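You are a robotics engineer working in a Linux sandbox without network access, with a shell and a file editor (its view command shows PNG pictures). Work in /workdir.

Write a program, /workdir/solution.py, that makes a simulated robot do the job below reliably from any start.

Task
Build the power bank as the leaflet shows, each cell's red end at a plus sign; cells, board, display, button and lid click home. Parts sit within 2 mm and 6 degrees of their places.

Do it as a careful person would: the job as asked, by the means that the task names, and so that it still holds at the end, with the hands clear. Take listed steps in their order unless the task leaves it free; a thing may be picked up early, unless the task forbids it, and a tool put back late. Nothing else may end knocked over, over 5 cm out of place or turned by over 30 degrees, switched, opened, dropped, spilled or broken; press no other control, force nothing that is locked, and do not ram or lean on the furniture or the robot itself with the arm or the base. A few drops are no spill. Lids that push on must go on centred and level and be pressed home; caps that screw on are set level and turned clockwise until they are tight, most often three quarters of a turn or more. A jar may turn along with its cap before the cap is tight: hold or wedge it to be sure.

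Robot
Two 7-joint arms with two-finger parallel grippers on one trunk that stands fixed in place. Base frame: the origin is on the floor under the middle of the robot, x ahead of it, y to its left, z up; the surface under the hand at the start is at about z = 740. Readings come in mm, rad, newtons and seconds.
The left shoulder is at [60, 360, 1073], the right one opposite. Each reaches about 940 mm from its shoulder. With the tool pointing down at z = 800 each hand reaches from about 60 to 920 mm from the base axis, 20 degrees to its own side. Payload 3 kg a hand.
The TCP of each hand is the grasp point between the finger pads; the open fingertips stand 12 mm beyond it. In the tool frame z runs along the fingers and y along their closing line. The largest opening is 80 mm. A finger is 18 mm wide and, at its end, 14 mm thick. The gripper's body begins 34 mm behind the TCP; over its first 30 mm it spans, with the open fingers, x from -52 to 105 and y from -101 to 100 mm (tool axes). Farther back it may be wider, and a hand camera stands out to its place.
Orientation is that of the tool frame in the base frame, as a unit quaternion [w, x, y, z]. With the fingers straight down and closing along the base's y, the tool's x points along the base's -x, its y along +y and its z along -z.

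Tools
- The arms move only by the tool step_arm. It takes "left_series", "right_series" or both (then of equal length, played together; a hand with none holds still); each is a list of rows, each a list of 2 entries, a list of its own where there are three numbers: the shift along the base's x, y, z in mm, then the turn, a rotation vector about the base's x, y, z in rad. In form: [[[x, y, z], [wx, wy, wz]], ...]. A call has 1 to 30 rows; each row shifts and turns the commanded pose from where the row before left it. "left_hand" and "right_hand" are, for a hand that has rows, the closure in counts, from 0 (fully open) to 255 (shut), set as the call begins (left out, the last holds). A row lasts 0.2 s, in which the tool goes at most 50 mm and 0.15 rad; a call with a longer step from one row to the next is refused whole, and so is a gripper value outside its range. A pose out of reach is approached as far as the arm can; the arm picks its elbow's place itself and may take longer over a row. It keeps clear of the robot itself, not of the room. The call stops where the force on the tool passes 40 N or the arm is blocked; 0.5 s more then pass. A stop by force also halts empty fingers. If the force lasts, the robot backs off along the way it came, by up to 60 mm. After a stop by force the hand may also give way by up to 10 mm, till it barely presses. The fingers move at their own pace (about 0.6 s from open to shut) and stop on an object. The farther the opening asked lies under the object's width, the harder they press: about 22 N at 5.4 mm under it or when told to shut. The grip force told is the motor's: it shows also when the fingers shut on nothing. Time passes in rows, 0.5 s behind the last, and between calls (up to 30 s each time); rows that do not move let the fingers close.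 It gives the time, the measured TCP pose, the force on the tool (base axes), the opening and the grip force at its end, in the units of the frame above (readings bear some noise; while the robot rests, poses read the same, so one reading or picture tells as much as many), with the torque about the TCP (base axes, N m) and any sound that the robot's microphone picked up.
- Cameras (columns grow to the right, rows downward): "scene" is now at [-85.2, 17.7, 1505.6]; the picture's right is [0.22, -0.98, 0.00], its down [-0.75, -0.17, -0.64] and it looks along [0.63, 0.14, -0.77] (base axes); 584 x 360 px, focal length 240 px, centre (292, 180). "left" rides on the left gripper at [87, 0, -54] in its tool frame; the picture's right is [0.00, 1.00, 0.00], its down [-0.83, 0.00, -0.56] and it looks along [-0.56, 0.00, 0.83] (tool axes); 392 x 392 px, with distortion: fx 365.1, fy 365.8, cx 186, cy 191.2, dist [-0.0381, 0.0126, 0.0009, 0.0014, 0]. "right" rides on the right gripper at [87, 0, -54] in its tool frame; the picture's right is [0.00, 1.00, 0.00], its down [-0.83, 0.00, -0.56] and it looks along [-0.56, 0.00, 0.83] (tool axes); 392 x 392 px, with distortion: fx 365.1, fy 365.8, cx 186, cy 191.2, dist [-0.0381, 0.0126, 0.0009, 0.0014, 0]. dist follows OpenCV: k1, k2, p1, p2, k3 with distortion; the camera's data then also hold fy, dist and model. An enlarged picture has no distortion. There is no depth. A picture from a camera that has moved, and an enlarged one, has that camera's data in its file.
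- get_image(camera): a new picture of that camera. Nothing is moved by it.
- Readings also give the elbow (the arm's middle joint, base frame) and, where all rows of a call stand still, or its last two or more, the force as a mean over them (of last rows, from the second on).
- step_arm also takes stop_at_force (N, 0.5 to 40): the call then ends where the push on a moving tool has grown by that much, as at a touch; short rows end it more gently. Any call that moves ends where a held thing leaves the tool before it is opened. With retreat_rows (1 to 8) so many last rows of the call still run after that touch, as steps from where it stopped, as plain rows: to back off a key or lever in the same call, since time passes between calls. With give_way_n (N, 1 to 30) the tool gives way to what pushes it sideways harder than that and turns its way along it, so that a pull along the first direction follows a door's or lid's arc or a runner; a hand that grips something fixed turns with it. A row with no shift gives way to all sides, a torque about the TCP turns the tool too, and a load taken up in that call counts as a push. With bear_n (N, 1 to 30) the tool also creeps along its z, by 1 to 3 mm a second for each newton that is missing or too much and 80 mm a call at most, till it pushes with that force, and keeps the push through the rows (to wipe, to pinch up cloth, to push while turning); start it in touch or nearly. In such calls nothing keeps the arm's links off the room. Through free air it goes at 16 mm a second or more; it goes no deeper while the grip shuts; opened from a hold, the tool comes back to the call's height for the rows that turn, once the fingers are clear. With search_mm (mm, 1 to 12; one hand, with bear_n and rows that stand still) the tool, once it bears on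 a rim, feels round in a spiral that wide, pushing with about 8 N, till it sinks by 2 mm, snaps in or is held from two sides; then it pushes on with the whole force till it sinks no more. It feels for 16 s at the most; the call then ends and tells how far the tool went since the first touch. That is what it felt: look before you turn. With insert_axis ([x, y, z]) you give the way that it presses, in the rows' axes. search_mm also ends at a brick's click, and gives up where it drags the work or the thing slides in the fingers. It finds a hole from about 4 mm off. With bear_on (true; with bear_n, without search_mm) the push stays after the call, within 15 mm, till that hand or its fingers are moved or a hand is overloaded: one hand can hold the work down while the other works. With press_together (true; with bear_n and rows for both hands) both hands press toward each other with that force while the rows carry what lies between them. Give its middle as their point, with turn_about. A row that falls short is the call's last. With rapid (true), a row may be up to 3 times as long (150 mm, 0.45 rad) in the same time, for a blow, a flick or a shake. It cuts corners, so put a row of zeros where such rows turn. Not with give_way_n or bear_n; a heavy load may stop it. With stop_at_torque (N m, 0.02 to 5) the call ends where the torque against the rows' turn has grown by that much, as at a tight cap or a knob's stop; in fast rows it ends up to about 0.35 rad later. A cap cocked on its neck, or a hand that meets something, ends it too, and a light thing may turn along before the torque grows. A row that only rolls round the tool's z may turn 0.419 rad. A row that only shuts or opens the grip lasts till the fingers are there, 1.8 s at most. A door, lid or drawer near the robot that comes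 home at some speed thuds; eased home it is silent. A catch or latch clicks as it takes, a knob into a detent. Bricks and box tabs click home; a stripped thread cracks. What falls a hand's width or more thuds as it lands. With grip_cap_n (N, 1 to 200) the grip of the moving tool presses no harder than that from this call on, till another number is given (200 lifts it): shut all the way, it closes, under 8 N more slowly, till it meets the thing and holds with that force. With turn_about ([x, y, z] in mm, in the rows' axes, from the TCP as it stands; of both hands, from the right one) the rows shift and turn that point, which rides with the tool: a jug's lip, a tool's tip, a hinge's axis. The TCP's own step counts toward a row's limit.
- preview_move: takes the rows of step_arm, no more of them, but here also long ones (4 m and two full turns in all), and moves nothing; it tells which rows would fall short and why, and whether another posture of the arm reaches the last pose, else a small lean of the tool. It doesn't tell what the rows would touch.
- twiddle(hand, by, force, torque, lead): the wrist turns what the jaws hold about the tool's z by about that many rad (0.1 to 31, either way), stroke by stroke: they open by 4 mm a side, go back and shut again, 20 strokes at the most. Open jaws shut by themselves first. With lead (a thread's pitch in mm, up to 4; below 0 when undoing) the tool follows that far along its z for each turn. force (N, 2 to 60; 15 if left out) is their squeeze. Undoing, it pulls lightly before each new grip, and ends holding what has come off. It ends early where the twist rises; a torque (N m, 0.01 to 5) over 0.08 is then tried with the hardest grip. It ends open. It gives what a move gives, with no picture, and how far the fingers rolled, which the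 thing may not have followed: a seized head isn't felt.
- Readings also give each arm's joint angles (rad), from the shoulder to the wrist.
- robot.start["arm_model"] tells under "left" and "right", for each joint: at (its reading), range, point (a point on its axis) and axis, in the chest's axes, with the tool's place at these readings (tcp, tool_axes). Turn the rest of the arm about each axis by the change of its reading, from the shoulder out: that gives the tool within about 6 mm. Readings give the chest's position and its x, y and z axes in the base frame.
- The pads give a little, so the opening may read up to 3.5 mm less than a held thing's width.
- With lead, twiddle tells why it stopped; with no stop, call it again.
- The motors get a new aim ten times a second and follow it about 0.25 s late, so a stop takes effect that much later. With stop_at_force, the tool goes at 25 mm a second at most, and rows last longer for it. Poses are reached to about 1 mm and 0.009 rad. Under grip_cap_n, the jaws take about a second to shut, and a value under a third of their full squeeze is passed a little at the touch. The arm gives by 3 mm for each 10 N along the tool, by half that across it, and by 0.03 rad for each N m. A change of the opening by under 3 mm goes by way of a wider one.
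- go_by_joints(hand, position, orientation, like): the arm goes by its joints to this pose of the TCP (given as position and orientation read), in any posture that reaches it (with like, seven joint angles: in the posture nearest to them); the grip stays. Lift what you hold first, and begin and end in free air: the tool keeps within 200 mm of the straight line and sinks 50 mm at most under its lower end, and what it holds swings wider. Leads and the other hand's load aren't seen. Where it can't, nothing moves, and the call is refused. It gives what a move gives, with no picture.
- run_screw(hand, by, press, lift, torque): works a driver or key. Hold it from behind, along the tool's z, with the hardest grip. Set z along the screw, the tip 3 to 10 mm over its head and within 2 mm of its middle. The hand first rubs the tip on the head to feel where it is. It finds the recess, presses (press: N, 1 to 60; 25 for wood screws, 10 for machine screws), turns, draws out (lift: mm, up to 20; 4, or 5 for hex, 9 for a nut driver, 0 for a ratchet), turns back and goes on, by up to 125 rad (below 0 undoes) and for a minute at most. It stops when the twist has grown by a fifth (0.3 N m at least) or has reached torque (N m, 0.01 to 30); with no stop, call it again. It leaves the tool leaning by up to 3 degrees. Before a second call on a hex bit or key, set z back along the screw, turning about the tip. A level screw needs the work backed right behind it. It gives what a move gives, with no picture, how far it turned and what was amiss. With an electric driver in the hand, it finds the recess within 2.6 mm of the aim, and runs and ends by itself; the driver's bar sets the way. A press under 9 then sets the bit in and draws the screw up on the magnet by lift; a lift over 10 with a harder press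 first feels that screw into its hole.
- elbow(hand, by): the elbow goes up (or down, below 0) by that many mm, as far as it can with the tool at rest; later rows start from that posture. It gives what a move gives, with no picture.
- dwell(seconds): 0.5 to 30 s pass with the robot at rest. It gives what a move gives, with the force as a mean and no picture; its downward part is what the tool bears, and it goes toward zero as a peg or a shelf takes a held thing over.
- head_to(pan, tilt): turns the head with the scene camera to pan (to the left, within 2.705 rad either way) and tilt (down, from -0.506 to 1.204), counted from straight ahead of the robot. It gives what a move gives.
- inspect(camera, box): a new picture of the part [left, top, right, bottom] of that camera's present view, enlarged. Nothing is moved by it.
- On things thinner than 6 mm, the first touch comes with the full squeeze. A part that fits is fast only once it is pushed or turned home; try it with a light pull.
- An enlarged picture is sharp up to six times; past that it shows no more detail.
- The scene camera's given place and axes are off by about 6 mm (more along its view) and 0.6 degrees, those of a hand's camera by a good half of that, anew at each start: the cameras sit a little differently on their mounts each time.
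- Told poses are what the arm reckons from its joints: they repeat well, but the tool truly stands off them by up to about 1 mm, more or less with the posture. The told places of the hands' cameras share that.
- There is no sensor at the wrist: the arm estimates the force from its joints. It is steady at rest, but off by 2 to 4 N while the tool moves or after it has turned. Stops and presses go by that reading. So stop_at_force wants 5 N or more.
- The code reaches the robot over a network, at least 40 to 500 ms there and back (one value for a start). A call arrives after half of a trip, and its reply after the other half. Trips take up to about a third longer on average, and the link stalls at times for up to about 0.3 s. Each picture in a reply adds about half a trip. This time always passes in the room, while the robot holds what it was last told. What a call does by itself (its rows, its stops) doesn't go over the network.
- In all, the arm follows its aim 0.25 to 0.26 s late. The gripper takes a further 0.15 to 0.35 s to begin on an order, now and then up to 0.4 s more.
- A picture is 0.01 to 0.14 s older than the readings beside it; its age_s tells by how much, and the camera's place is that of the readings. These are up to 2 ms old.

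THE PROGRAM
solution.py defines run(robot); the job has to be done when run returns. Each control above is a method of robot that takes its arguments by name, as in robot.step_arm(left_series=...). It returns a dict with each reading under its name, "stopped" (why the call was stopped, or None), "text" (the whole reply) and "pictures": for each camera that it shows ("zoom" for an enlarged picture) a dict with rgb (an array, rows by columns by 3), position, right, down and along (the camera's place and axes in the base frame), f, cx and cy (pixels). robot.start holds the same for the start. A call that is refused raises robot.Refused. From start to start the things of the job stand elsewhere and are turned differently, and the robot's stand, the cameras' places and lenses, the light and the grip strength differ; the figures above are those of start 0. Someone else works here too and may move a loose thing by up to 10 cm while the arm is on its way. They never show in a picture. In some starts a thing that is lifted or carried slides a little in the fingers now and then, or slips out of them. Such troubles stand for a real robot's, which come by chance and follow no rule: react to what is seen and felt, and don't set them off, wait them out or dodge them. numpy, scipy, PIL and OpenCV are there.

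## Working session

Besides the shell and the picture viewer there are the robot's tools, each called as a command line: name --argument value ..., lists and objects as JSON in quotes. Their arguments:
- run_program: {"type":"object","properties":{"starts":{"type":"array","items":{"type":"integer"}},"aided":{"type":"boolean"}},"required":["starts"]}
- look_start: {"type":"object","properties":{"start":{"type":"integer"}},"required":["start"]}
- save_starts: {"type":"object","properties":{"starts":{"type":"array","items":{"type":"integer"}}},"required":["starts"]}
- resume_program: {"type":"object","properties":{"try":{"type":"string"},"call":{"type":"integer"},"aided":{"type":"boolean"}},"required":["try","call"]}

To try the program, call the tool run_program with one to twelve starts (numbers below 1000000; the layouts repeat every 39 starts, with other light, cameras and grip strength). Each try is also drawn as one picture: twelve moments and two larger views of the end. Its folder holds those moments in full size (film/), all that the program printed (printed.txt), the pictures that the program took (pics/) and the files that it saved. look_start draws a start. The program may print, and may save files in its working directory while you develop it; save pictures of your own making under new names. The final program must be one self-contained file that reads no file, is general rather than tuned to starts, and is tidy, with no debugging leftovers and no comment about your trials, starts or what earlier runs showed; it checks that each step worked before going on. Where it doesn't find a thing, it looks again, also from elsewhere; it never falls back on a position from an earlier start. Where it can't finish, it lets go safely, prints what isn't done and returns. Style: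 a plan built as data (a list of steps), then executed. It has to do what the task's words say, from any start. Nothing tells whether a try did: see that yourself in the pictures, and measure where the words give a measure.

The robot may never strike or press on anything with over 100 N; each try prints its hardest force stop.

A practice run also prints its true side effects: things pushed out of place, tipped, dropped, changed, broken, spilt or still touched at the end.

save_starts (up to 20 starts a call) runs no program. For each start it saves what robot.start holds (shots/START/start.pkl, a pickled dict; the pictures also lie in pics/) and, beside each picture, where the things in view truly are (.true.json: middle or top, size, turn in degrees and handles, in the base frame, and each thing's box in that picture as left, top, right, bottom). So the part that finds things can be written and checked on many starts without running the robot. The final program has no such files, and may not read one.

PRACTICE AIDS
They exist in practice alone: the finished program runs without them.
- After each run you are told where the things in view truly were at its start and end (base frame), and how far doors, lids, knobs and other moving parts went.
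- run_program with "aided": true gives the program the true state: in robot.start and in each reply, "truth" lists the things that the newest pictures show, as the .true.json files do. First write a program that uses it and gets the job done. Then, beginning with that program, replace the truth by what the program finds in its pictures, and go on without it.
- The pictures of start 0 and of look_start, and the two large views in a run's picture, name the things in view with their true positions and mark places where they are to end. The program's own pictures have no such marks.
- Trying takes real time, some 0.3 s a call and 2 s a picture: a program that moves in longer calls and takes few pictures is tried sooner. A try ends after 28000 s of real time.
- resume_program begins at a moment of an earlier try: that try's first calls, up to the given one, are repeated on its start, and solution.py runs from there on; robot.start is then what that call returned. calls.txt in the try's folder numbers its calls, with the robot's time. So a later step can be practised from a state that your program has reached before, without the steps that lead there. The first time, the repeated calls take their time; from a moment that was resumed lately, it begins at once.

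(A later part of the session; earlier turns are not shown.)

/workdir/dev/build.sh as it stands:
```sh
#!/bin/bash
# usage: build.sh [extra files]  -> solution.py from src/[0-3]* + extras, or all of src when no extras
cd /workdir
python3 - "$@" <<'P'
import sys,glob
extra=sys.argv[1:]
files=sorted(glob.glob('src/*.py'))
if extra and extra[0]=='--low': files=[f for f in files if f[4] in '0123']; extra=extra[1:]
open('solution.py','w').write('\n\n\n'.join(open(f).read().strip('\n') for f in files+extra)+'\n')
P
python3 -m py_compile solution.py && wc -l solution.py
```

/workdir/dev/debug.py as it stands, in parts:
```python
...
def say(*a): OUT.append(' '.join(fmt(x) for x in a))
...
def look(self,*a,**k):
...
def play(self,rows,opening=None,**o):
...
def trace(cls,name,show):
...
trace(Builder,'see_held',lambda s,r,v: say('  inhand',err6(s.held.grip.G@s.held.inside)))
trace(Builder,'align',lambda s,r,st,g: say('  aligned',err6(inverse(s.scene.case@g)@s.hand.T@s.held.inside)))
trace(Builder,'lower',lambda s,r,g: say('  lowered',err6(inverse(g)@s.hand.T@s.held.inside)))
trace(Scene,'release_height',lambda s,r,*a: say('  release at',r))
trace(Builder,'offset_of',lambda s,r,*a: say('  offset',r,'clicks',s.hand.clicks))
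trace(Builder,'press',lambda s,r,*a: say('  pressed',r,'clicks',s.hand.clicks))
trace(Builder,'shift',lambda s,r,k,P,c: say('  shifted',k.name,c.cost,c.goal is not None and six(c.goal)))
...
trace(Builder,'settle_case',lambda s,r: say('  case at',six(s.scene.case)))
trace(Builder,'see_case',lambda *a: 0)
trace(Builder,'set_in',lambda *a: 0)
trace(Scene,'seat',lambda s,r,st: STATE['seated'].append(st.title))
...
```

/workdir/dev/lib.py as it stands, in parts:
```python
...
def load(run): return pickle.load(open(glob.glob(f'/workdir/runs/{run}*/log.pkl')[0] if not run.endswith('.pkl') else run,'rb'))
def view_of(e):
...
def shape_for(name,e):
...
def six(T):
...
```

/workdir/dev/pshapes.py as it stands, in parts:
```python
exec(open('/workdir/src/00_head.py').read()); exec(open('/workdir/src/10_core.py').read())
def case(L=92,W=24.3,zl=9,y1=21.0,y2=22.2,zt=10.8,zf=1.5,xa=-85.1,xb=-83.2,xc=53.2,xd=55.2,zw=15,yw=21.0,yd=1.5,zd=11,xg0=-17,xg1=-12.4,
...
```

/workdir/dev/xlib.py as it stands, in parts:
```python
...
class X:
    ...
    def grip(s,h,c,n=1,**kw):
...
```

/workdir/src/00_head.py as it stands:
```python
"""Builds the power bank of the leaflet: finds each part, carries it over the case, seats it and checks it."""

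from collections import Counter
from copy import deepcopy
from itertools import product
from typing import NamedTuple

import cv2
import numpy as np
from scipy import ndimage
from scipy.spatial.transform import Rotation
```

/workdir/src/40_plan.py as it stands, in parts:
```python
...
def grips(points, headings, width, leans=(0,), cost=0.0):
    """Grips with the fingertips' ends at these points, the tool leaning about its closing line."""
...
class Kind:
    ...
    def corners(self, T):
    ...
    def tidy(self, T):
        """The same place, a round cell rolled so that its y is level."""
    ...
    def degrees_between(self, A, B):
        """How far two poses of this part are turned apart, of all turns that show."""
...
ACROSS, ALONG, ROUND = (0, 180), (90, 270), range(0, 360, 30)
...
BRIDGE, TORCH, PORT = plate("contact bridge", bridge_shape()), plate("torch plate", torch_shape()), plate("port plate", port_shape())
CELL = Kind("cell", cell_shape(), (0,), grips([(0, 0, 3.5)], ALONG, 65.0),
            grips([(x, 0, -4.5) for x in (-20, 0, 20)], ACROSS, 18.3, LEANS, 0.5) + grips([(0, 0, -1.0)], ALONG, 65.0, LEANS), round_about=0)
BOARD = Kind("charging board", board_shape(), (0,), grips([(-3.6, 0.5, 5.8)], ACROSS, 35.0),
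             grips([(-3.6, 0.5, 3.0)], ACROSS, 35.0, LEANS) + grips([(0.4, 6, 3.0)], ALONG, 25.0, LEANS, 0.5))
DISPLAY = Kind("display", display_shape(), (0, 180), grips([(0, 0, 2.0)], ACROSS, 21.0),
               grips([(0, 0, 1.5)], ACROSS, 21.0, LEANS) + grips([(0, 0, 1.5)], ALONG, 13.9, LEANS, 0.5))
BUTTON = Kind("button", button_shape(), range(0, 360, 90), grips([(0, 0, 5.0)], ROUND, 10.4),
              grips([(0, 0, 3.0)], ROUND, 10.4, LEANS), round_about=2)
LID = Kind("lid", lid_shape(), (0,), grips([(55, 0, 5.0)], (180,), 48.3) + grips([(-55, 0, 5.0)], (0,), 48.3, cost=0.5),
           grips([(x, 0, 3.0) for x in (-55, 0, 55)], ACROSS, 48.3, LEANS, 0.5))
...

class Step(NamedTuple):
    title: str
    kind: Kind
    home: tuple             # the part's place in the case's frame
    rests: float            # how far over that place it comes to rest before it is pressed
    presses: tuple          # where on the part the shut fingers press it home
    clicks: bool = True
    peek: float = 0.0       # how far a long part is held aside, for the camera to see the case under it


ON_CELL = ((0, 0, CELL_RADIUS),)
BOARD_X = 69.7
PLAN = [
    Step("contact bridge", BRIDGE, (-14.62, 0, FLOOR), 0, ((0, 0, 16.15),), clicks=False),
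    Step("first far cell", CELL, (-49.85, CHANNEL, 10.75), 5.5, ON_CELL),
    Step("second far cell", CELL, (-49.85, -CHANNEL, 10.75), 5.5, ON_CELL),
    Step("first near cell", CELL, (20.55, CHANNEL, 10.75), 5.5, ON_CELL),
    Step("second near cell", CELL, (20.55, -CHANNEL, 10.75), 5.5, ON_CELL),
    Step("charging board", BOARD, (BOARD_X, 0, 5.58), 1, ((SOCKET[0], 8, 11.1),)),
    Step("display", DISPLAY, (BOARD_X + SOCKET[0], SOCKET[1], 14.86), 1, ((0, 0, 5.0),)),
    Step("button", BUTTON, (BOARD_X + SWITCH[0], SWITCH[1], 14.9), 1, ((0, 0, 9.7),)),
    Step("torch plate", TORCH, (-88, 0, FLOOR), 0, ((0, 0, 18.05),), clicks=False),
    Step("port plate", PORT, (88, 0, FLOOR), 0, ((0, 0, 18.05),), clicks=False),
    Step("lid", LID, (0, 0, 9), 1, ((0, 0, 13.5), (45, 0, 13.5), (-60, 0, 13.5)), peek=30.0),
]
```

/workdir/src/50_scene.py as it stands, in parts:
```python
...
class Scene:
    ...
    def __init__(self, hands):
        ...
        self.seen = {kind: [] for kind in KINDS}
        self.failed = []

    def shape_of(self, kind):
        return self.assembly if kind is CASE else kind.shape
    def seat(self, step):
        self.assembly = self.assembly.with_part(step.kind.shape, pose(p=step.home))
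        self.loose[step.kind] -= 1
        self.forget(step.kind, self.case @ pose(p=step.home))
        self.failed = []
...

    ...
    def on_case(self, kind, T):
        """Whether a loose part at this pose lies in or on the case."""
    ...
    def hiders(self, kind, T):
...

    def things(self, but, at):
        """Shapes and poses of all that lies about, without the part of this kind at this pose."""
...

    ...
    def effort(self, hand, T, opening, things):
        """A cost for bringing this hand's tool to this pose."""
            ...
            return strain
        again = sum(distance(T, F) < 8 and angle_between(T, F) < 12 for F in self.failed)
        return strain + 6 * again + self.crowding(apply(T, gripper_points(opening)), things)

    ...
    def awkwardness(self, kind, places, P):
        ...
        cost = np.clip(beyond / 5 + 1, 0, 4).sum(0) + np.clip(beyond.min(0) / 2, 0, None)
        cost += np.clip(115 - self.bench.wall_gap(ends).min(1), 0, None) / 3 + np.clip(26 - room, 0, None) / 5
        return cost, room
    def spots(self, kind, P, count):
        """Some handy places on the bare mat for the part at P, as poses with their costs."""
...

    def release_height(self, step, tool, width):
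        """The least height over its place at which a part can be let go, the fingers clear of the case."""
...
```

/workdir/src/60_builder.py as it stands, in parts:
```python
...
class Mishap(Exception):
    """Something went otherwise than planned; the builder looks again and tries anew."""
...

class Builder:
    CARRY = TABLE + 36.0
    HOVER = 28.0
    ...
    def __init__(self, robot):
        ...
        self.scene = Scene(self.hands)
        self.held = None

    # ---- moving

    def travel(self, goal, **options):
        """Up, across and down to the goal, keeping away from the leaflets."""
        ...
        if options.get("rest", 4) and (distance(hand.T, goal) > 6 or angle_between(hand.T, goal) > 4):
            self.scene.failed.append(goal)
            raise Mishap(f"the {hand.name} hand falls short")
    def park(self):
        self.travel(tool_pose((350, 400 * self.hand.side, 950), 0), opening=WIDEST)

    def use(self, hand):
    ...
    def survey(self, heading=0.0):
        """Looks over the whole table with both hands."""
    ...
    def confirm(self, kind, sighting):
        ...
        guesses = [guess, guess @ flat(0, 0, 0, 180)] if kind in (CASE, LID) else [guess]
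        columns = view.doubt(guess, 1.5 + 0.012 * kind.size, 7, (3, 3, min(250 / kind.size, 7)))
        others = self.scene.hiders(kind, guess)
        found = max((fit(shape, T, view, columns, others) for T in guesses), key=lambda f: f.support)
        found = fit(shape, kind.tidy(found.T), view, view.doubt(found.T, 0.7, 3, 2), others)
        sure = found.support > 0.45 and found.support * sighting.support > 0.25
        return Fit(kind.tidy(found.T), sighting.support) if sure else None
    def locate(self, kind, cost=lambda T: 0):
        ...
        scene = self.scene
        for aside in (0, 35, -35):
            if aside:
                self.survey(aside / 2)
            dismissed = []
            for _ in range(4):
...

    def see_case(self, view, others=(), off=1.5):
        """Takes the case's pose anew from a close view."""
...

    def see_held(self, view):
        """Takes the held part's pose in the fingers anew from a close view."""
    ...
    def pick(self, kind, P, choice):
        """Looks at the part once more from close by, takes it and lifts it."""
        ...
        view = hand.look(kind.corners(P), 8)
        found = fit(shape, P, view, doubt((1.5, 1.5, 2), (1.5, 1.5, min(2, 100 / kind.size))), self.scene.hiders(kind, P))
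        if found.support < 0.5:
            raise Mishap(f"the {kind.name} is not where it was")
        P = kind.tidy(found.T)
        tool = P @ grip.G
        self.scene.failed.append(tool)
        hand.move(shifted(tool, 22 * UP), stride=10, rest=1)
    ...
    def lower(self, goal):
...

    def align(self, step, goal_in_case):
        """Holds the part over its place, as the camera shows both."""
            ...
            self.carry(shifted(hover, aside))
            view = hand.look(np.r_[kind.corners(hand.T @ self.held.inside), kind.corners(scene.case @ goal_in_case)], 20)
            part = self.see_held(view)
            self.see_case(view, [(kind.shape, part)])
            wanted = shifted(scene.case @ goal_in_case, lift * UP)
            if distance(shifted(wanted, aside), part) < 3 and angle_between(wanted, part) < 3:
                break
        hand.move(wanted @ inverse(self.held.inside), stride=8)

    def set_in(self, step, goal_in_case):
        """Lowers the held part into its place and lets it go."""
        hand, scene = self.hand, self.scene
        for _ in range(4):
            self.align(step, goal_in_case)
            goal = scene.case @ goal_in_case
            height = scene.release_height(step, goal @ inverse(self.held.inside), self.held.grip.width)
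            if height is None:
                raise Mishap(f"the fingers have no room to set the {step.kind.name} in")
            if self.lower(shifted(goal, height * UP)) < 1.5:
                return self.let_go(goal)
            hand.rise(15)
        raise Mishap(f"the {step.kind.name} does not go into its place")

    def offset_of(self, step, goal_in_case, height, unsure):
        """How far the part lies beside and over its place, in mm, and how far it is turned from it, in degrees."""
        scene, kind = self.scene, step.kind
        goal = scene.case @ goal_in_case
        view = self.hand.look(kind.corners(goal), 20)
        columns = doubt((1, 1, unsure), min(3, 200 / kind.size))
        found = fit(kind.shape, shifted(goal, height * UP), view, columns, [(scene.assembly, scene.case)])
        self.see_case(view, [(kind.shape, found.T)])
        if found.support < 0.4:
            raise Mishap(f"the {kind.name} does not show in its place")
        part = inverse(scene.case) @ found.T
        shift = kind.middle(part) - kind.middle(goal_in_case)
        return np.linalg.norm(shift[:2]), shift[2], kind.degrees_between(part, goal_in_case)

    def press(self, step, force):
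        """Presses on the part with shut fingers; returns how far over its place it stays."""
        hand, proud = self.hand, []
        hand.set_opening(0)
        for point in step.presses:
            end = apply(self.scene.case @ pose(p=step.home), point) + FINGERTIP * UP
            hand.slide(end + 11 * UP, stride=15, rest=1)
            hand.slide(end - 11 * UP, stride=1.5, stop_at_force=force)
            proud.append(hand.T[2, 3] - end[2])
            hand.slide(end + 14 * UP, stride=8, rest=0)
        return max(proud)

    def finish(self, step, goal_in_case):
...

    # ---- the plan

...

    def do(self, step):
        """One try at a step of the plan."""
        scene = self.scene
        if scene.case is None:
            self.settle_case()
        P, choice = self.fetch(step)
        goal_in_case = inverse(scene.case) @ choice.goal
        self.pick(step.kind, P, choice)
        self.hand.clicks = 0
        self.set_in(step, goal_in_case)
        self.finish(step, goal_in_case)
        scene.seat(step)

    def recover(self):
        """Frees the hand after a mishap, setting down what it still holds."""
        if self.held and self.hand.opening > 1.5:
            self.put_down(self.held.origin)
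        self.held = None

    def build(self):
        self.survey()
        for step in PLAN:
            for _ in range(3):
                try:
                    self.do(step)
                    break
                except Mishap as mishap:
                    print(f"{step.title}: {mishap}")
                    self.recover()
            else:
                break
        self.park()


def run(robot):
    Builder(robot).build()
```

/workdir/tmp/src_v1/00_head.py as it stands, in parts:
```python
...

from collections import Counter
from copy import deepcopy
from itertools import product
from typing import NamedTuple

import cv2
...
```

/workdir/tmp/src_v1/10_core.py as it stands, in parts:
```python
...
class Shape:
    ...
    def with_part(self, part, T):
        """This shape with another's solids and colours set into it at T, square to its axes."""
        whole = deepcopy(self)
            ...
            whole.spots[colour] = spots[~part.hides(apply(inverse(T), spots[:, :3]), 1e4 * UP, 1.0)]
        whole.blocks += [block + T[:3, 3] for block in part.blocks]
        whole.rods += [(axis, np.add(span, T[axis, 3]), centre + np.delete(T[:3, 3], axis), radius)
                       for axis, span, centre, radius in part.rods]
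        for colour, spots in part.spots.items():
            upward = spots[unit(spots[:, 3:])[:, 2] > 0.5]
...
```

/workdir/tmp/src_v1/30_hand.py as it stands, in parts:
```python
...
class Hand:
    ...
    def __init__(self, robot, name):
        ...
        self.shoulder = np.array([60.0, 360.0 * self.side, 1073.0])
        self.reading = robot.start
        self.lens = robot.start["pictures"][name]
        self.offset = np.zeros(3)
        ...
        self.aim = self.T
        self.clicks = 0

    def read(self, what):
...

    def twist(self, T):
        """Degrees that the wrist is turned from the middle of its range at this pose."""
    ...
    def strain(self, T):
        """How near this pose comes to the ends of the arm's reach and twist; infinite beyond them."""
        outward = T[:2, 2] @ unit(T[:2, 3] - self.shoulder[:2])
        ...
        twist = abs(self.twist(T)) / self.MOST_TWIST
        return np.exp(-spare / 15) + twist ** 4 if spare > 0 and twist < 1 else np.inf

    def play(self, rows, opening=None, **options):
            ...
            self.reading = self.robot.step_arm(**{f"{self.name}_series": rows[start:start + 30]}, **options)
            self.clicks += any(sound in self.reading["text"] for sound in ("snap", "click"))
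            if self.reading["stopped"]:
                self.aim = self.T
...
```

```bash
cd /workdir
for s in 26 4 8; do grep -B5 -A6 "is not where" runs/016_start$s/trace.txt | grep "fit#" | cut -c1-130; echo; done
```

```text
    fit#41 confirm cell s=0.74 [711.8 108.6 748.5 0.00 0.68 -94.58] d [1.12 -0.03 -0.70 0.92]
    fit#41 confirm cell s=0.74 [711.7 108.6 748.6 0.00 0.85 -94.48] d [-0.09 0.03 0.11 0.20]
    fit#42 pick cell s=0.03 [712.5 108.8 748.1 0.00 0.75 -94.39] d [0.82 0.14 -0.46 0.14]
    fit#44 confirm cell s=0.80 [665.8 56.27 749.8 -0.00 1.01 -74.58] d [1.66 -1.61 -2.21 1.59]
    fit#44 confirm cell s=0.80 [665.8 56.27 749.8 -0.00 1.02 -74.58] d [0.00 -0.00 -0.00 0.00]
    fit#45 pick cell s=0.85 [667.2 55.25 748.9 0.00 0.29 -74.35] d [1.43 -1.03 -0.85 0.77]

    fit#50 confirm charging board s=0.76 [646.7 -343.0 739.5 1.21 1.47 -166.9] d [1.20 -0.12 -0.45 4.41]
    fit#50 confirm charging board s=0.77 [646.0 -342.8 740.3 -0.18 1.16 -166.1] d [-0.59 0.07 0.83 1.65]
    fit#51 pick charging board s=0.02 [646.4 -343.2 740.4 -0.21 1.22 -165.1] d [0.35 -0.49 0.14 0.97]
    fit#53 confirm charging board s=0.81 [699.6 -275.1 740.7 -0.05 0.85 165.6] d [0.39 -0.92 0.76 0.85]
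    fit#53 confirm charging board s=0.81 [699.7 -275.1 740.7 -0.05 0.87 165.6] d [-0.00 -0.00 0.00 0.02]
    fit#54 pick charging board s=0.82 [698.4 -274.6 740.5 -0.25 0.77 166.0] d [-1.20 0.52 -0.12 0.48]

    fit#47 confirm charging board s=0.74 [774.8 71.51 741.2 0.43 -0.69 -22.28] d [-1.44 0.82 1.26 1.58]
    fit#47 confirm charging board s=0.74 [774.8 71.50 741.1 0.44 -0.70 -22.29] d [0.01 -0.00 -0.02 0.01]
    fit#48 pick charging board s=0.03 [775.8 72.00 742.3 0.92 -0.59 -23.37] d [0.99 0.44 1.11 1.19]
    fit#50 confirm charging board s=0.76 [773.7 9.38 741.8 0.37 -0.57 -23.58] d [-1.12 0.73 0.91 0.71]
    fit#50 confirm charging board s=0.76 [773.7 9.37 741.7 0.37 -0.58 -23.58] d [0.01 -0.01 -0.01 0.01]
    fit#51 pick charging board s=0.77 [773.4 8.63 741.2 0.34 -0.71 -23.53] d [-0.32 -0.73 -0.60 0.14]
```

```bash
cd /workdir && python3 - <<'P'
def sub(f,a,b,n=1):
    s=open(f).read(); assert a in s,(f,a); open(f,'w').write(s.replace(a,b) if n==0 else s.replace(a,b,n))
def between(f,a,b,new):
    s=open(f).read(); i=s.index(a); j=s.index(b,i) if b else len(s); open(f,'w').write(s[:i]+new+s[j:])
f='src/30_hand.py'
sub(f,"        self.clicks = 0\n","        self.heard = set()\n")
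sub(f,"        self.reading = robot.start\n","        self.parking = np.array([270.0, 400.0 * self.side, 950.0])\n        self.reading = robot.start\n")
sub(f,'''            self.clicks += any(sound in self.reading["text"] for sound in ("snap", "click"))
''','''            self.heard |= set(re.findall(r"\\b(?:snap|pop)\\b", self.reading["text"]))
''')
sub(f,'''        """How near this pose comes to the ends of the arm's reach and twist; infinite beyond them."""''','''        """How near this pose comes to the ends of the arm's reach and twist, and to the other hand; infinite beyond them."""''')
sub(f,'''        return np.exp(-spare / 15) + twist ** 4 if spare > 0 and twist < 1 else np.inf
''','''        apart = self.clearance(T[:3, 3])
        return np.exp(-spare / 15) + twist ** 4 + np.exp(-apart / 40) * 5 if min(spare, 1 - twist, apart) > 0 else np.inf
''')
sub(f,'''    def twist(self, T):''','''    def clearance(self, p):
        """How much nearer than at these points the tool could come to the other hand's parking place."""
        return np.linalg.norm(p[..., :2] - self.parking[:2] * [1, -1], axis=-1) - 270

    def twist(self, T):''')
sub('src/00_head.py',"from collections","import re\nfrom collections")

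f='src/10_core.py'
sub(f,'''        """This shape with another's solids and colours set into it at T, square to its axes."""''','''        """This shape with another set into it at T, square to its axes."""''')
sub(f,'''        whole.blocks += [block + T[:3, 3] for block in part.blocks]
        whole.rods += [(axis, np.add(span, T[axis, 3]), centre + np.delete(T[:3, 3], axis), radius)
                       for axis, span, centre, radius in part.rods]
''','''        whole.ends = np.concatenate([whole.ends, part.ends + T[:3, 3]])
        whole.blocks += [block + T[:3, 3] for block in part.blocks]
        for mine, its in ((whole.rods, part.rods), (whole.outlines, part.outlines)):
            mine += [(axis, np.add(span, T[axis, 3]), centre + np.delete(T[:3, 3], axis), radius) for axis, span, centre, radius in its]
''')
P
cat > tmp/q.py <<'P'
import sys; sys.path.insert(0,'/workdir/dev')
from lib import *
import collections
# seated offsets from the last offset_of per step, and case fits with/without part edges
O=collections.defaultdict(list)
for r in ('016_start26','016_start28','016_start4','016_start8','015_start26'):
    L=load(r); last={}
    for e in L:
        if e['who']=='offset_of': last[e['seated']]=e
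    for n,e in last.items():
        p,c=e['fits'][0],e['fits'][-1]; k=PLAN[n].kind
        rel=inverse(c['T'])@p['T']; O[n].append(k.middle(rel)-k.shape.middle()-PLAN[n].home)
for n in sorted(O): print(PLAN[n].title,np.median(O[n],0),np.std(O[n],0))
for r in ('016_start8','016_start28'):
  for i,e in enumerate(load(r)):
    if e['who']=='align' and e['seated']>4:
        c=e['fits'][-1]; oth=[(shape_for(a,e),T) for a,T in c['others']]
        g=fit(shape_for('case',e),c['guess'],view_of(e),c['columns'],oth)
        print(i,e['hand'][0],e['seated'],six(c['T'])[[0,1,2,5]],round(c['support'],2),six(g.T)[[0,1,2,5]],round(g.support,2))
P
python3 tmp/q.py
```

```text
contact bridge [0.09 0.11 0.36] [0.27 0.31 0.57]
first far cell [-0.01  0.26 -0.12] [0.67 0.45 0.56]
second far cell [0.45 0.67 0.59] [0.46 0.69 0.76]
first near cell [ 0.44  0.24 -0.29] [0.45 0.25 0.32]
second near cell [ 0.52 -0.3  -0.16] [0.69 0.33 0.43]
charging board [ 0.1  -0.04  0.58] [0.28 0.09 0.19]
display [ 0.4  -0.2   0.46] [0.17 0.09 0.25]
button [0.34 0.09 0.56] [0.24 0.5  0.55]
torch plate [-0.11  0.1   0.37] [0.23 0.33 0.56]
port plate [0.23 0.05 0.33] [0.24 0.24 0.39]
lid [0.16 0.38 0.34] [0.12 0.11 0.86]
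52 l 5 [625.04  55.44 740.82 -92.65] 0.72 [624.91  55.4  740.97 -92.53] 0.66
58 r 6 [624.59  54.14 740.7  -92.43] 0.64 [624.65  53.39 740.82 -92.52] 0.61
64 r 7 [624.3   55.65 738.97 -92.27] 0.71 [624.51  54.09 740.75 -92.46] 0.64
65 r 7 [624.34  55.88 738.87 -92.26] 0.72 [624.63  54.39 740.56 -92.51] 0.64
66 r 7 [624.31  55.72 739.06 -92.25] 0.7 [624.48  53.74 741.09 -92.31] 0.63
67 r 7 [624.48  55.88 739.01 -92.23] 0.71 [624.68  54.01 740.99 -92.32] 0.66
68 r 7 [624.47  55.81 738.78 -92.23] 0.7 [624.48  53.6  741.   -92.15] 0.61
72 r 7 [625.37  55.66 739.06 -92.27] 0.61 [624.44  53.72 741.26 -92.18] 0.57
73 r 7 [625.39  55.67 739.18 -92.25] 0.6 [624.5   53.77 741.26 -92.16] 0.57
74 r 7 [625.18  55.71 739.27 -92.24] 0.61 [624.28  53.8  741.42 -92.16] 0.57
75 r 7 [625.25  55.72 739.11 -92.26] 0.62 [624.33  53.83 741.26 -92.18] 0.58
79 r 7 [624.82  55.92 739.01 -92.19] 0.67 [624.9   53.94 741.09 -92.19] 0.62
80 r 7 [624.85  55.95 739.05 -92.16] 0.68 [624.99  54.03 741.06 -92.21] 0.64
81 r 7 [624.68  55.94 739.01 -92.19] 0.65 [624.75  54.04 740.94 -92.19] 0.62
82 r 7 [624.85  56.11 738.99 -92.15] 0.64 [625.04  54.32 740.91 -92.23] 0.62
60 r 5 [605.56  51.93 739.75 -38.89] 0.72 [605.81  51.73 739.88 -38.87] 0.73
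66 r 6 [606.37  52.8  739.73 -38.68] 0.74 [606.36  52.75 739.76 -38.67] 0.73
72 r 7 [607.02  53.09 739.37 -38.6 ] 0.67 [607.24  53.4  738.95 -38.54] 0.65
78 r 8 [606.74  52.67 739.6  -38.16] 0.65 [607.59  52.04 739.88 -38.08] 0.67
83 r 9 [607.39  53.31 739.73 -38.22] 0.71 [607.34  53.29 740.   -38.28] 0.69
88 r 10 [607.07  52.96 739.91 -38.07] 0.68 [606.99  52.64 740.04 -38.03] 0.66
```

```bash
cd /workdir && tail -3 runs/016_start28/calls.txt; cat > dev/exp5.py <<'P'
import pickle
def run(robot):
    robot.start.setdefault('pictures',{})['right']=dict(rgb=np.zeros((392,392,3)),f=365,cx=190,cy=190)
    h=Hand(robot,'right'); h.play([STILL]*2,opening=80); h.aim=h.T
    C=flat(606,53,740,-38); out=[]
    h.move(tool_pose((560,0,860),52))
    for k,(x,hd,lean,back) in enumerate(((40,90,-28,25),(-60,90,-28,25),(92,180,-28,30))):
        R=C[:3,:3]@about_z(hd)@FINGERS_DOWN@turn([0,np.radians(lean),0])
        p=apply(C,(x,0,52))-back*C[:3,:3]@about_z(hd)[:,0]*(1 if hd==90 else -0.2)
        h.move(pose(R,p+30*UP),pose(R,p)); v=h.look(apply(C,[(x,-24 if hd==90 else 0,10)]),35)
        cv2.imwrite(f'side{k}.png',cv2.resize(v.rgb[...,::-1],None,fx=1.5,fy=1.5)); h.rise(40)
P
dev/build.sh --low dev/exp5.py
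```

```text
304 529.1 s step_arm
305 529.2 s inspect
306 535.0 s step_arm
948 solution.py
```

resume_program --try "016_start28" --call 305

```text
start 28: the program ran to its end; ended at 553 s after 11 calls; force stops 0; side effects: none; picture: runs/020_start28/film.png
truly, at the start (base frame, mm): power bank case middle [603.0, 51.0, 747.0], turned -39.0 degrees; contact bridge middle [680.0, -93.0, 752.0], turned -90.0 degrees; port plate middle [680.0, -135.0, 753.0], turned -90.0 degrees; torch plate middle [680.0, -177.0, 753.0], turned -90.0 degrees; round cell middle [620.0, 243.0, 752.0], turned 54.0 degrees; round cell middle [662.0, 218.0, 752.0], turned -98.0 degrees; round cell middle [540.0, 370.0, 749.0], turned -149.0 degrees; round cell middle [699.0, 138.0, 749.0], turned -75.0 degrees; charging board middle [719.0, -242.0, 747.0], turned 3.0 degrees; charge display middle [605.0, -165.0, 754.0], turned -90.0 degrees; power bank lid middle [467.0, 38.0, 747.0], turned -88.0 degrees; fittings board middle [610.0, -135.0, 745.0], turned -90.0 degrees; round loudspeaker middle [638.0, -352.0, 754.0], turned -90.0 degrees; torch lamp middle [588.0, -352.0, 754.0], turned -90.0 degrees; slim battery middle [698.0, -390.0, 754.0], turned -90.0 degrees; small parts board middle [610.0, -390.0, 745.0], turned -90.0 degrees
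truly, at the end (base frame, mm): power bank case middle [606.0, 53.0, 747.0], turned -38.0 degrees; port plate middle [675.0, -1.0, 751.0], turned -38.0 degrees; round cell middle [574.0, 92.0, 751.0], turned -38.0 degrees; round cell middle [616.0, 31.0, 751.0], turned -38.0 degrees; round cell middle [629.0, 49.0, 751.0], turned -38.0 degrees; round cell middle [560.0, 74.0, 751.0], turned -38.0 degrees; charge display middle [662.0, 18.0, 758.0], turned -38.0 degrees; button cap middle [650.0, 3.0, 760.0], turned -73.0 degrees; power bank lid middle [606.0, 54.0, 758.0], turned -38.0 degrees; fittings board middle [610.0, -135.0, 745.0], turned -90.0 degrees; cell board middle [714.0, 257.0, 746.0], turned -121.0 degrees; power bank leaflet middle [957.0, 189.0, 873.0], turned -93.0 degrees; slim battery middle [698.0, -390.0, 754.0], turned -90.0 degrees; small parts board middle [610.0, -390.0, 745.0], turned -90.0 degrees; main board middle [525.0, -390.0, 752.0], turned -90.0 degrees
```

```bash
cd /workdir && python3 -c "
import cv2,numpy as np
cv2.imwrite('tmp/v.png',np.hstack([cv2.imread(f'runs/020_start28/side{k}.png') for k in range(3)]))"; python3 -c "
import json
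for t in json.load(open('/workdir/shots/0/pics/000_scene.true.json'))['things']:
    if 'lid' in t['name'] or 'case' in t['name']: print(t)
print(json.load(open('/workdir/shots/0/pics/000_scene.true.json')).keys())"
```

```text
{'name': 'power bank case', 'centre': [644.0, 148.0, 747.0], 'size': [184.0, 49.0, 15.0], 'yaw': 173.0, 'tilt': 0, 'foot_top_z': [740.0, 755.0], 'box': [287, 146, 311, 178]}
{'name': 'power bank lid', 'centre': [456.0, 197.0, 747.0], 'size': [184.0, 49.0, 14.0], 'yaw': -99.0, 'tilt': 0, 'foot_top_z': [740.0, 754.0], 'box': [253, 180, 302, 205]}
dict_keys(['time_s', 'things'])
```

View /workdir/tmp/v.png

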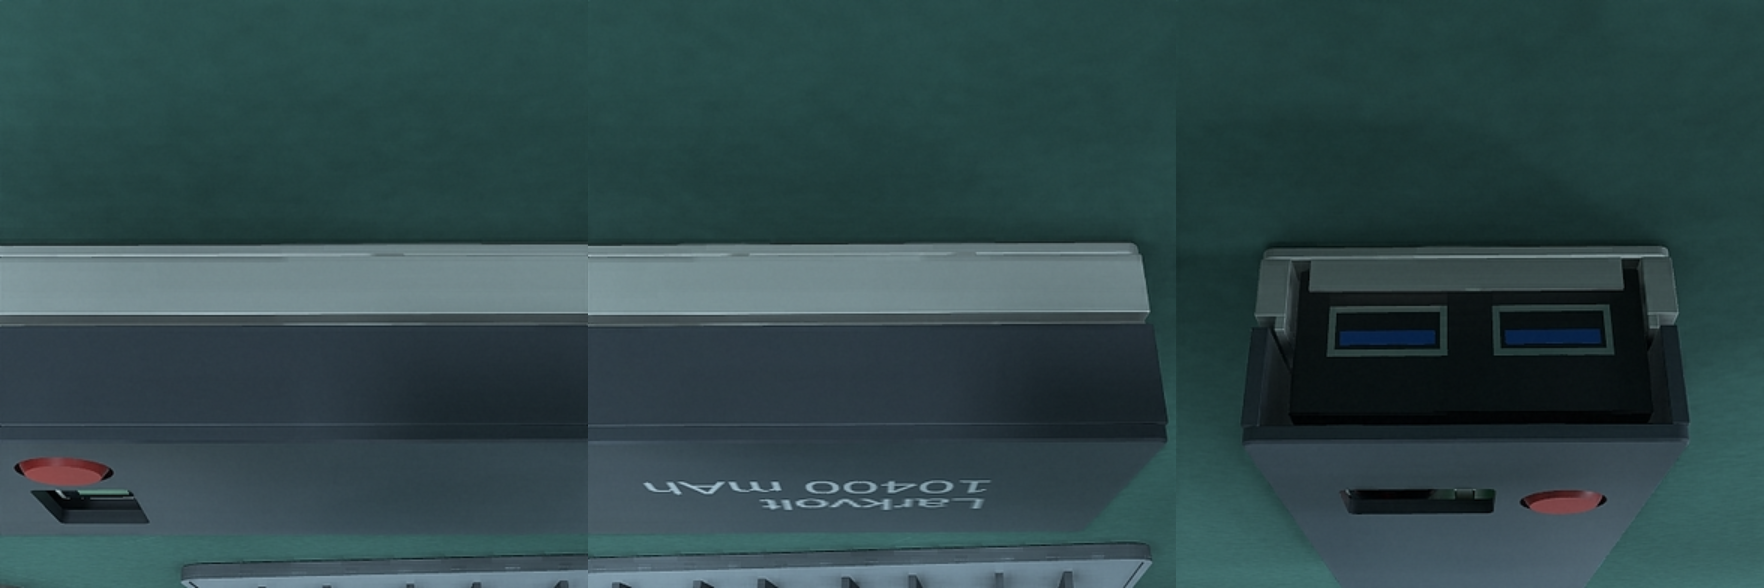

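```bash
cd /workdir && cat > dev/ed.py <<'P'
def sub(f,a,b,n=1):
    f='/workdir/src/'+f if '/' not in f else f
    s=open(f).read(); assert a in s,(f,a); open(f,'w').write(s.replace(a,b) if n==0 else s.replace(a,b,n))
def between(f,a,b,new):
    f='/workdir/src/'+f if '/' not in f else f
    s=open(f).read(); i=s.index(a); j=s.index(b,i) if b else len(s); open(f,'w').write(s[:i]+new+s[j:])
P
python3 - <<'P'
import sys; sys.path.insert(0,'dev')
from ed import *
f='40_plan.py'
between(f,'class Step(',None,'''class Step(NamedTuple):
    title: str
    kind: Kind
    home: tuple             # the part's place in the case's frame
    rests: float            # how far over that place it comes to rest before it is pressed
    presses: list           # where on the part the shut fingers press it home
    forces: tuple           # newtons for each try at that; 0 is for creeping down only till it clicks
    clicks: bool = True
    peek: float = 0.0       # how far a long part is held aside, for the camera to see the case under it


FIRM, LIGHT, GENTLE = (14, 25), (7,), (0, 10, 20)
ON_CELL = [(0, 0, CELL_RADIUS)]
BOARD_EDGE = (85, 0, 12.7)
PLAN = [
    Step("contact bridge", BRIDGE, (-14.6, 0, 1.8), 0, [(0, 0, 16.15)], LIGHT, clicks=False),
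    Step("first far cell", CELL, (-49.7, CHANNEL, 10.75), 5.5, ON_CELL, FIRM),
    Step("second far cell", CELL, (-49.7, -CHANNEL, 10.75), 5.5, ON_CELL, FIRM),
    Step("first near cell", CELL, (20.7, CHANNEL, 10.75), 5.5, ON_CELL, FIRM),
    Step("second near cell", CELL, (20.7, -CHANNEL, 10.75), 5.5, ON_CELL, FIRM),
    Step("charging board", BOARD, (69.8, 0, 6.05), 1, [(SOCKET[0], 8, 11.1)], FIRM),
    Step("display", DISPLAY, (66.35, 6.0, 15.3), 1, [(0, 0, 5.0)], GENTLE),
    Step("button", BUTTON, (66.35, SWITCH[1], 15.35), 1, [(0, 0, 9.7)], GENTLE),
    Step("torch plate", TORCH, (-88, 0, 1.8), 0, [(0, 0, 18.05)], LIGHT, clicks=False),
    Step("port plate", PORT, (88, 0, 1.8), 0, [(0, 0, 18.05)], LIGHT, clicks=False),
    Step("lid", LID, (0, 0, 10.6), 0, [(0, 0, 13.5), (45, 0, 13.5), (-60, 0, 13.5)], FIRM, peek=30.0),
]
''')
sub(f,'grips([(0, 0, 3.5)], ALONG, 65.0),\n','grips([(0, 0, 3.5)], ALONG, 65.0) + grips([(0, 0, 5.0)], ALONG, 65.0, cost=8),\n')
sub(f,'grips([(0, 0, 2.0)], ACROSS, 21.0),\n','grips([(0, 0, 2.0)], ACROSS, 21.0) + grips([(0, 0, 3.0)], ACROSS, 21.0, cost=8),\n')

f='50_scene.py'
sub(f,"        self.failed = []\n\n    def shape_of","        self.seated = []\n        self.failed = []\n\n    def shape_of")
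sub(f,"        self.loose[step.kind] -= 1\n","        self.seated.append(step)\n        self.loose[step.kind] -= 1\n")
sub(f,"again = sum(distance(T, F) < 8 and angle_between(T, F) < 12 for F in self.failed)",
      "again = sum(h is hand and np.linalg.norm((T - F)[:2, 3]) < 8 and angle_between(T, F) < 12 for h, F in self.failed)")
sub(f,"        cost += np.clip(115","        cost += sum(np.clip(4 - h.clearance(ends).min(1) / 20, 0, 4) for h in self.hands)\n        cost += np.clip(115")
sub(f,'''    def release_height(''','''    def resting_places(self, hand, held):
        """Where a held part can be set down: where it lay, unless that was on the case, or on the bare mat."""
        kind, things = held.kind, self.things(held.kind, held.origin)
        goals = [(T, cost + self.effort(hand, T @ held.grip.G, held.grip.width + 6, things)) for T, cost in self.spots(kind, held.origin, 6)]
        free = [T for T, cost in sorted(goals, key=lambda goal: goal[1]) if cost < np.inf]
        return free[:3] if self.on_case(kind, held.origin) else [held.origin, *free[:2]]

    def release_height(''')

f='60_builder.py'
sub(f,'''class Builder:
''','''class Offset(NamedTuple):
    """How a part lies off its place: mm beside and over it, and degrees turned."""
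    beside: float
    over: float
    turned: float
    support: float

    def within(self, beside, over, turned):
        return self.support > 0.4 and self.beside < beside and self.over < over and self.turned < turned


class Builder:
    TRIES = 7
''')
sub(f,"        self.held = None\n\n    # ---- moving","        self.held = None\n        self.aside = 0.0\n        self.popped = False\n\n    # ---- moving")
sub(f,"self.scene.failed.append(goal)","self.scene.failed.append((hand, goal))")
sub(f,"self.scene.failed.append(tool)","self.scene.failed.append((hand, tool))",0)
sub(f,"tool_pose((350, 400 * self.hand.side, 950), 0)","tool_pose(self.hand.parking, 0)")
sub(f,'''        columns = view.doubt(guess, 1.5 + 0.012 * kind.size, 7, (3, 3, min(250 / kind.size, 7)))
        others = self.scene.hiders(kind, guess)
        found = max((fit(shape, T, view, columns, others) for T in guesses), key=lambda f: f.support)
        found = fit(shape, kind.tidy(found.T), view, view.doubt(found.T, 0.7, 3, 2), others)
''','''        others, fits = self.scene.hiders(kind, guess), []
        for T, tilt in product(guesses, (0.5, 4)):
            found = fit(shape, T, view, view.doubt(T, 1.5 + 0.012 * kind.size, 7, (tilt, tilt, min(250 / kind.size, 7))), others)
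            fits.append((fit(shape, kind.tidy(found.T), view, view.doubt(found.T, 0.7, 3, (tilt / 2, tilt / 2, 2)), others), tilt))
        found = max(fits, key=lambda f: f[0].support - 0.02 * f[1])[0]
''')
sub(f,"        for aside in (0, 35, -35):\n            if aside:\n                self.survey(aside / 2)\n","        for again, aside in enumerate((self.aside, 35, -35)):\n            if again:\n                self.survey(aside / 2)\n")
between(f,"    def see_case(","    def see_held(",'''    def see_case(self, view, others=()):
        """Takes the case's pose anew from a close view; returns whether it shows there."""
        scene = self.scene
        for size in (1.5, 4.5):
            found = fit(scene.assembly, scene.case, view, doubt((size, size, 1.2), (0.1, 0.1, 0.6 * size)), others)
            if found.support > 0.48:
                scene.case = found.T
                return True
        return False

''')
between(f,"        found = fit(shape, P, view, doubt((1.5","        P = kind.tidy(found.T)",'''        unsure = doubt((1.5, 1.5, 2), (1.5, 2.5 if kind.size < 100 else 1, min(2, 100 / kind.size)), P)
        found = max((fit(shape, P, view, unsure * size, self.scene.hiders(kind, P)) for size in (1, 2.5)), key=lambda f: f.support)
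        if found.support < 0.48:
            raise Mishap(f"the {kind.name} is not where it was")
''')
sub(f,'''            view = hand.look(np.r_[kind.corners(hand.T @ self.held.inside), kind.corners(scene.case @ goal_in_case)], 20)
            part = self.see_held(view)
            self.see_case(view, [(kind.shape, part)])
''','''            view = hand.look(np.r_[kind.corners(hand.T @ self.held.inside), scene.surroundings(step)], 12)
            part = self.see_held(view)
            if not self.see_case(view, [(kind.shape, part)]):
                scene.case = None
                raise Mishap("the case is not where it was")
''')
sub('50_scene.py',"    def things(self, but, at):",'''    def surroundings(self, step):
        """Corners of the stretch of the case that a step's part goes into."""
        half = max(np.ptp(step.kind.shape.corners()[:, 0]) / 2 + 8, 25)
        xs = np.clip(step.home[0] + np.array([-half, half]), -92, 92)
        return apply(self.case, list(product(xs, (-25, 25), (0, 20))))

    def things(self, but, at):''')
between(f,"    def set_in(","    # ---- the plan",'''    def set_in(self, step, goal_in_case):
        """Lowers the held part into its place and lets it go; tries a little before and beyond it where it lands on a rim."""
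        hand, scene = self.hand, self.scene
        for beyond in (0, 0, 0.8, -0.8):
            self.align(step, goal_in_case, beyond)
            goal = scene.case @ goal_in_case
            height = scene.release_height(step, goal @ inverse(self.held.inside), self.held.grip.width)
            if height is None:
                break
            if self.lower(shifted(goal, height * UP - beyond * hand.aim[:3, 0])) < 1.5 or "snap" in hand.heard:
                return self.let_go(goal)
            hand.rise(15)
        scene.failed.append((hand, hand.aim))
        raise Mishap(f"the {step.kind.name} does not go into its place")

    def offset_of(self, step, goal_in_case, height):
        """How the part lies off its place, as a close picture shows it."""
        scene, kind = self.scene, step.kind
        view = self.hand.look(scene.surroundings(step), 8)
        guess = shifted(scene.case @ goal_in_case, height * UP)
        found = fit(kind.shape, guess, view, doubt((1, 1, 1.5), min(3, 200 / kind.size)), [(scene.assembly, scene.case)])
        self.see_case(view, [(kind.shape, found.T)])
        part = inverse(scene.case) @ found.T
        shift = kind.middle(part) - kind.middle(goal_in_case)
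        return Offset(np.linalg.norm(shift[:2]), shift[2], kind.degrees_between(part, goal_in_case), found.support)

    def press(self, points, force):
        """Presses on these points of the case's frame with shut fingers, and comes back."""
        hand, start = self.hand, self.hand.aim
        hand.set_opening(0)
        for end in apply(self.scene.case, points) + FINGERTIP * UP:
            hand.slide(end + 11 * UP, stride=15, rest=1)
            if force:
                hand.slide(end - (4 + 0.3 * force) * UP, stride=1.5, stop_at_force=force)
            elif hand.slide(end + 4 * UP, stride=1.5, stop_at_force=6):
                for height in np.arange(3.5, -2.5, -0.5):
                    if "snap" not in hand.heard:
                        hand.slide(end + height * UP, rest=2)
            hand.slide(end + 14 * UP, stride=8, rest=0)
        hand.move(start, stride=10, opening=50)
        self.popped |= "pop" in hand.heard

    def finish(self, step, goal_in_case):
        """Presses the part home, till it has clicked if it is one that clicks, and sees that it sits in its place."""
        hand, name = self.hand, step.kind.name
        offset = self.offset_of(step, goal_in_case, step.rests)
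        if "snap" not in hand.heard and not offset.within(3, step.rests + 4, 12):
            raise Mishap(f"the {name} lies askew")
        if step.clicks or not offset.within(1.8, 1.5, 5):
            for force in step.forces:
                self.press(np.add(step.presses, step.home), force)
                if "snap" in hand.heard:
                    break
            offset = self.offset_of(step, goal_in_case, 0)
        if step.clicks and "snap" not in hand.heard:
            raise Mishap(f"the {name} does not click home")
        if not (offset.within(3, 4, 6) or offset.support < 0.6 if step.clicks else offset.within(1.8, 1.8, 5.5)):
            raise Mishap(f"the {name} does not sit in its place")

    def refasten(self):
        """Presses on the charging board's edge, since a push on what sits on the board can pop it loose."""
        scene = self.scene
        tools = [scene.case @ tool_pose(np.add(BOARD_EDGE, 48 * UP), heading) for heading in ACROSS]
        hand, tool = min(product(self.hands, tools), key=lambda way: scene.effort(*way, 50, []))
        self.use(hand)
        self.travel(tool, opening=50)
        if not self.see_case(hand.look(apply(scene.case, lattice([(40, 92), (-25, 25), (0, 20)], 60)), 8)):
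            scene.case = None
            raise Mishap("the case is not where it was")
        hand.heard, self.popped = set(), False
        self.press([BOARD_EDGE], 12)

''')
sub(f,"    def align(self, step, goal_in_case):","    def align(self, step, goal_in_case, beyond):")
sub(f,"        hand.move(wanted @ inverse(self.held.inside), stride=8)","        hand.move(shifted(wanted, -beyond * hand.aim[:3, 0]) @ inverse(self.held.inside), stride=8)")
between(f,"    def do(self, step):",None,'''    def do(self, step):
        """One try at what is left to do of a step."""
        scene = self.scene
        if scene.bench is None:
            self.survey()
        if scene.case is None:
            self.settle_case()
        if step not in scene.seated:
            P, choice = self.fetch(step)
            goal_in_case = inverse(scene.case) @ choice.goal
            self.pick(step.kind, P, choice)
            self.hand.heard = set()
            self.set_in(step, goal_in_case)
            self.finish(step, goal_in_case)
            scene.seat(step)
        if self.popped and step.forces is GENTLE:
            self.refasten()

    def recover(self):
        """Frees the hand after a mishap. What it still holds is set down; after a loss the table is looked over anew."""
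        hand = self.hand
        if self.held is None:
            return
        for goal in self.scene.resting_places(hand, self.held):
            if hand.opening > 1.5:
                with suppress(Mishap):
                    return self.put_down(goal)
        if hand.opening > 1.5:
            hand.slide(np.r_[hand.aim[:2, 3], TABLE + FINGERTIP + 2], stride=4, stop_at_force=7)
        self.let_go(hand.T @ self.held.inside)
        self.scene.bench = None

    def carry_out(self, step):
        """Tries a step several times, looking from another side each time; returns whether it is done."""
        for self.aside in islice(cycle((0, 30, -30, 55, -55)), self.TRIES):
            try:
                self.do(step)
                return True
            except Mishap as mishap:
                print(f"{step.title}: {mishap}")
                self.recover()
        return False

    def build(self):
        """Works through the plan and clears the hands; returns the steps that are not done."""
        done = len(list(takewhile(self.carry_out, PLAN)))
        with suppress(Mishap):
            self.park()
        return PLAN[done:]


def run(robot):
    left = Builder(robot).build()
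    print("Not done: " + ", ".join(step.title for step in left) if left else "The power bank is built.")
''')
sub('00_head.py',"from copy","from contextlib import suppress\nfrom copy")
sub('00_head.py',"import product","import cycle, islice, product, takewhile")
f='/workdir/dev/debug.py'
sub(f,"'clicks',s.hand.clicks","s.hand.heard",0)
sub(f,"say('  pressed',r,","say('  pressed',a[1],")
sub(f,"trace(Builder,'align',lambda s,r,st,g:","trace(Builder,'refasten',lambda s,r: say('  refastened'))\ntrace(Builder,'align',lambda s,r,st,g,b:")
sub(f,"trace(Builder,'see_case',lambda *a: 0)\n","")
P
dev/build.sh dev/debug.py
```

```text
1742 solution.py
```

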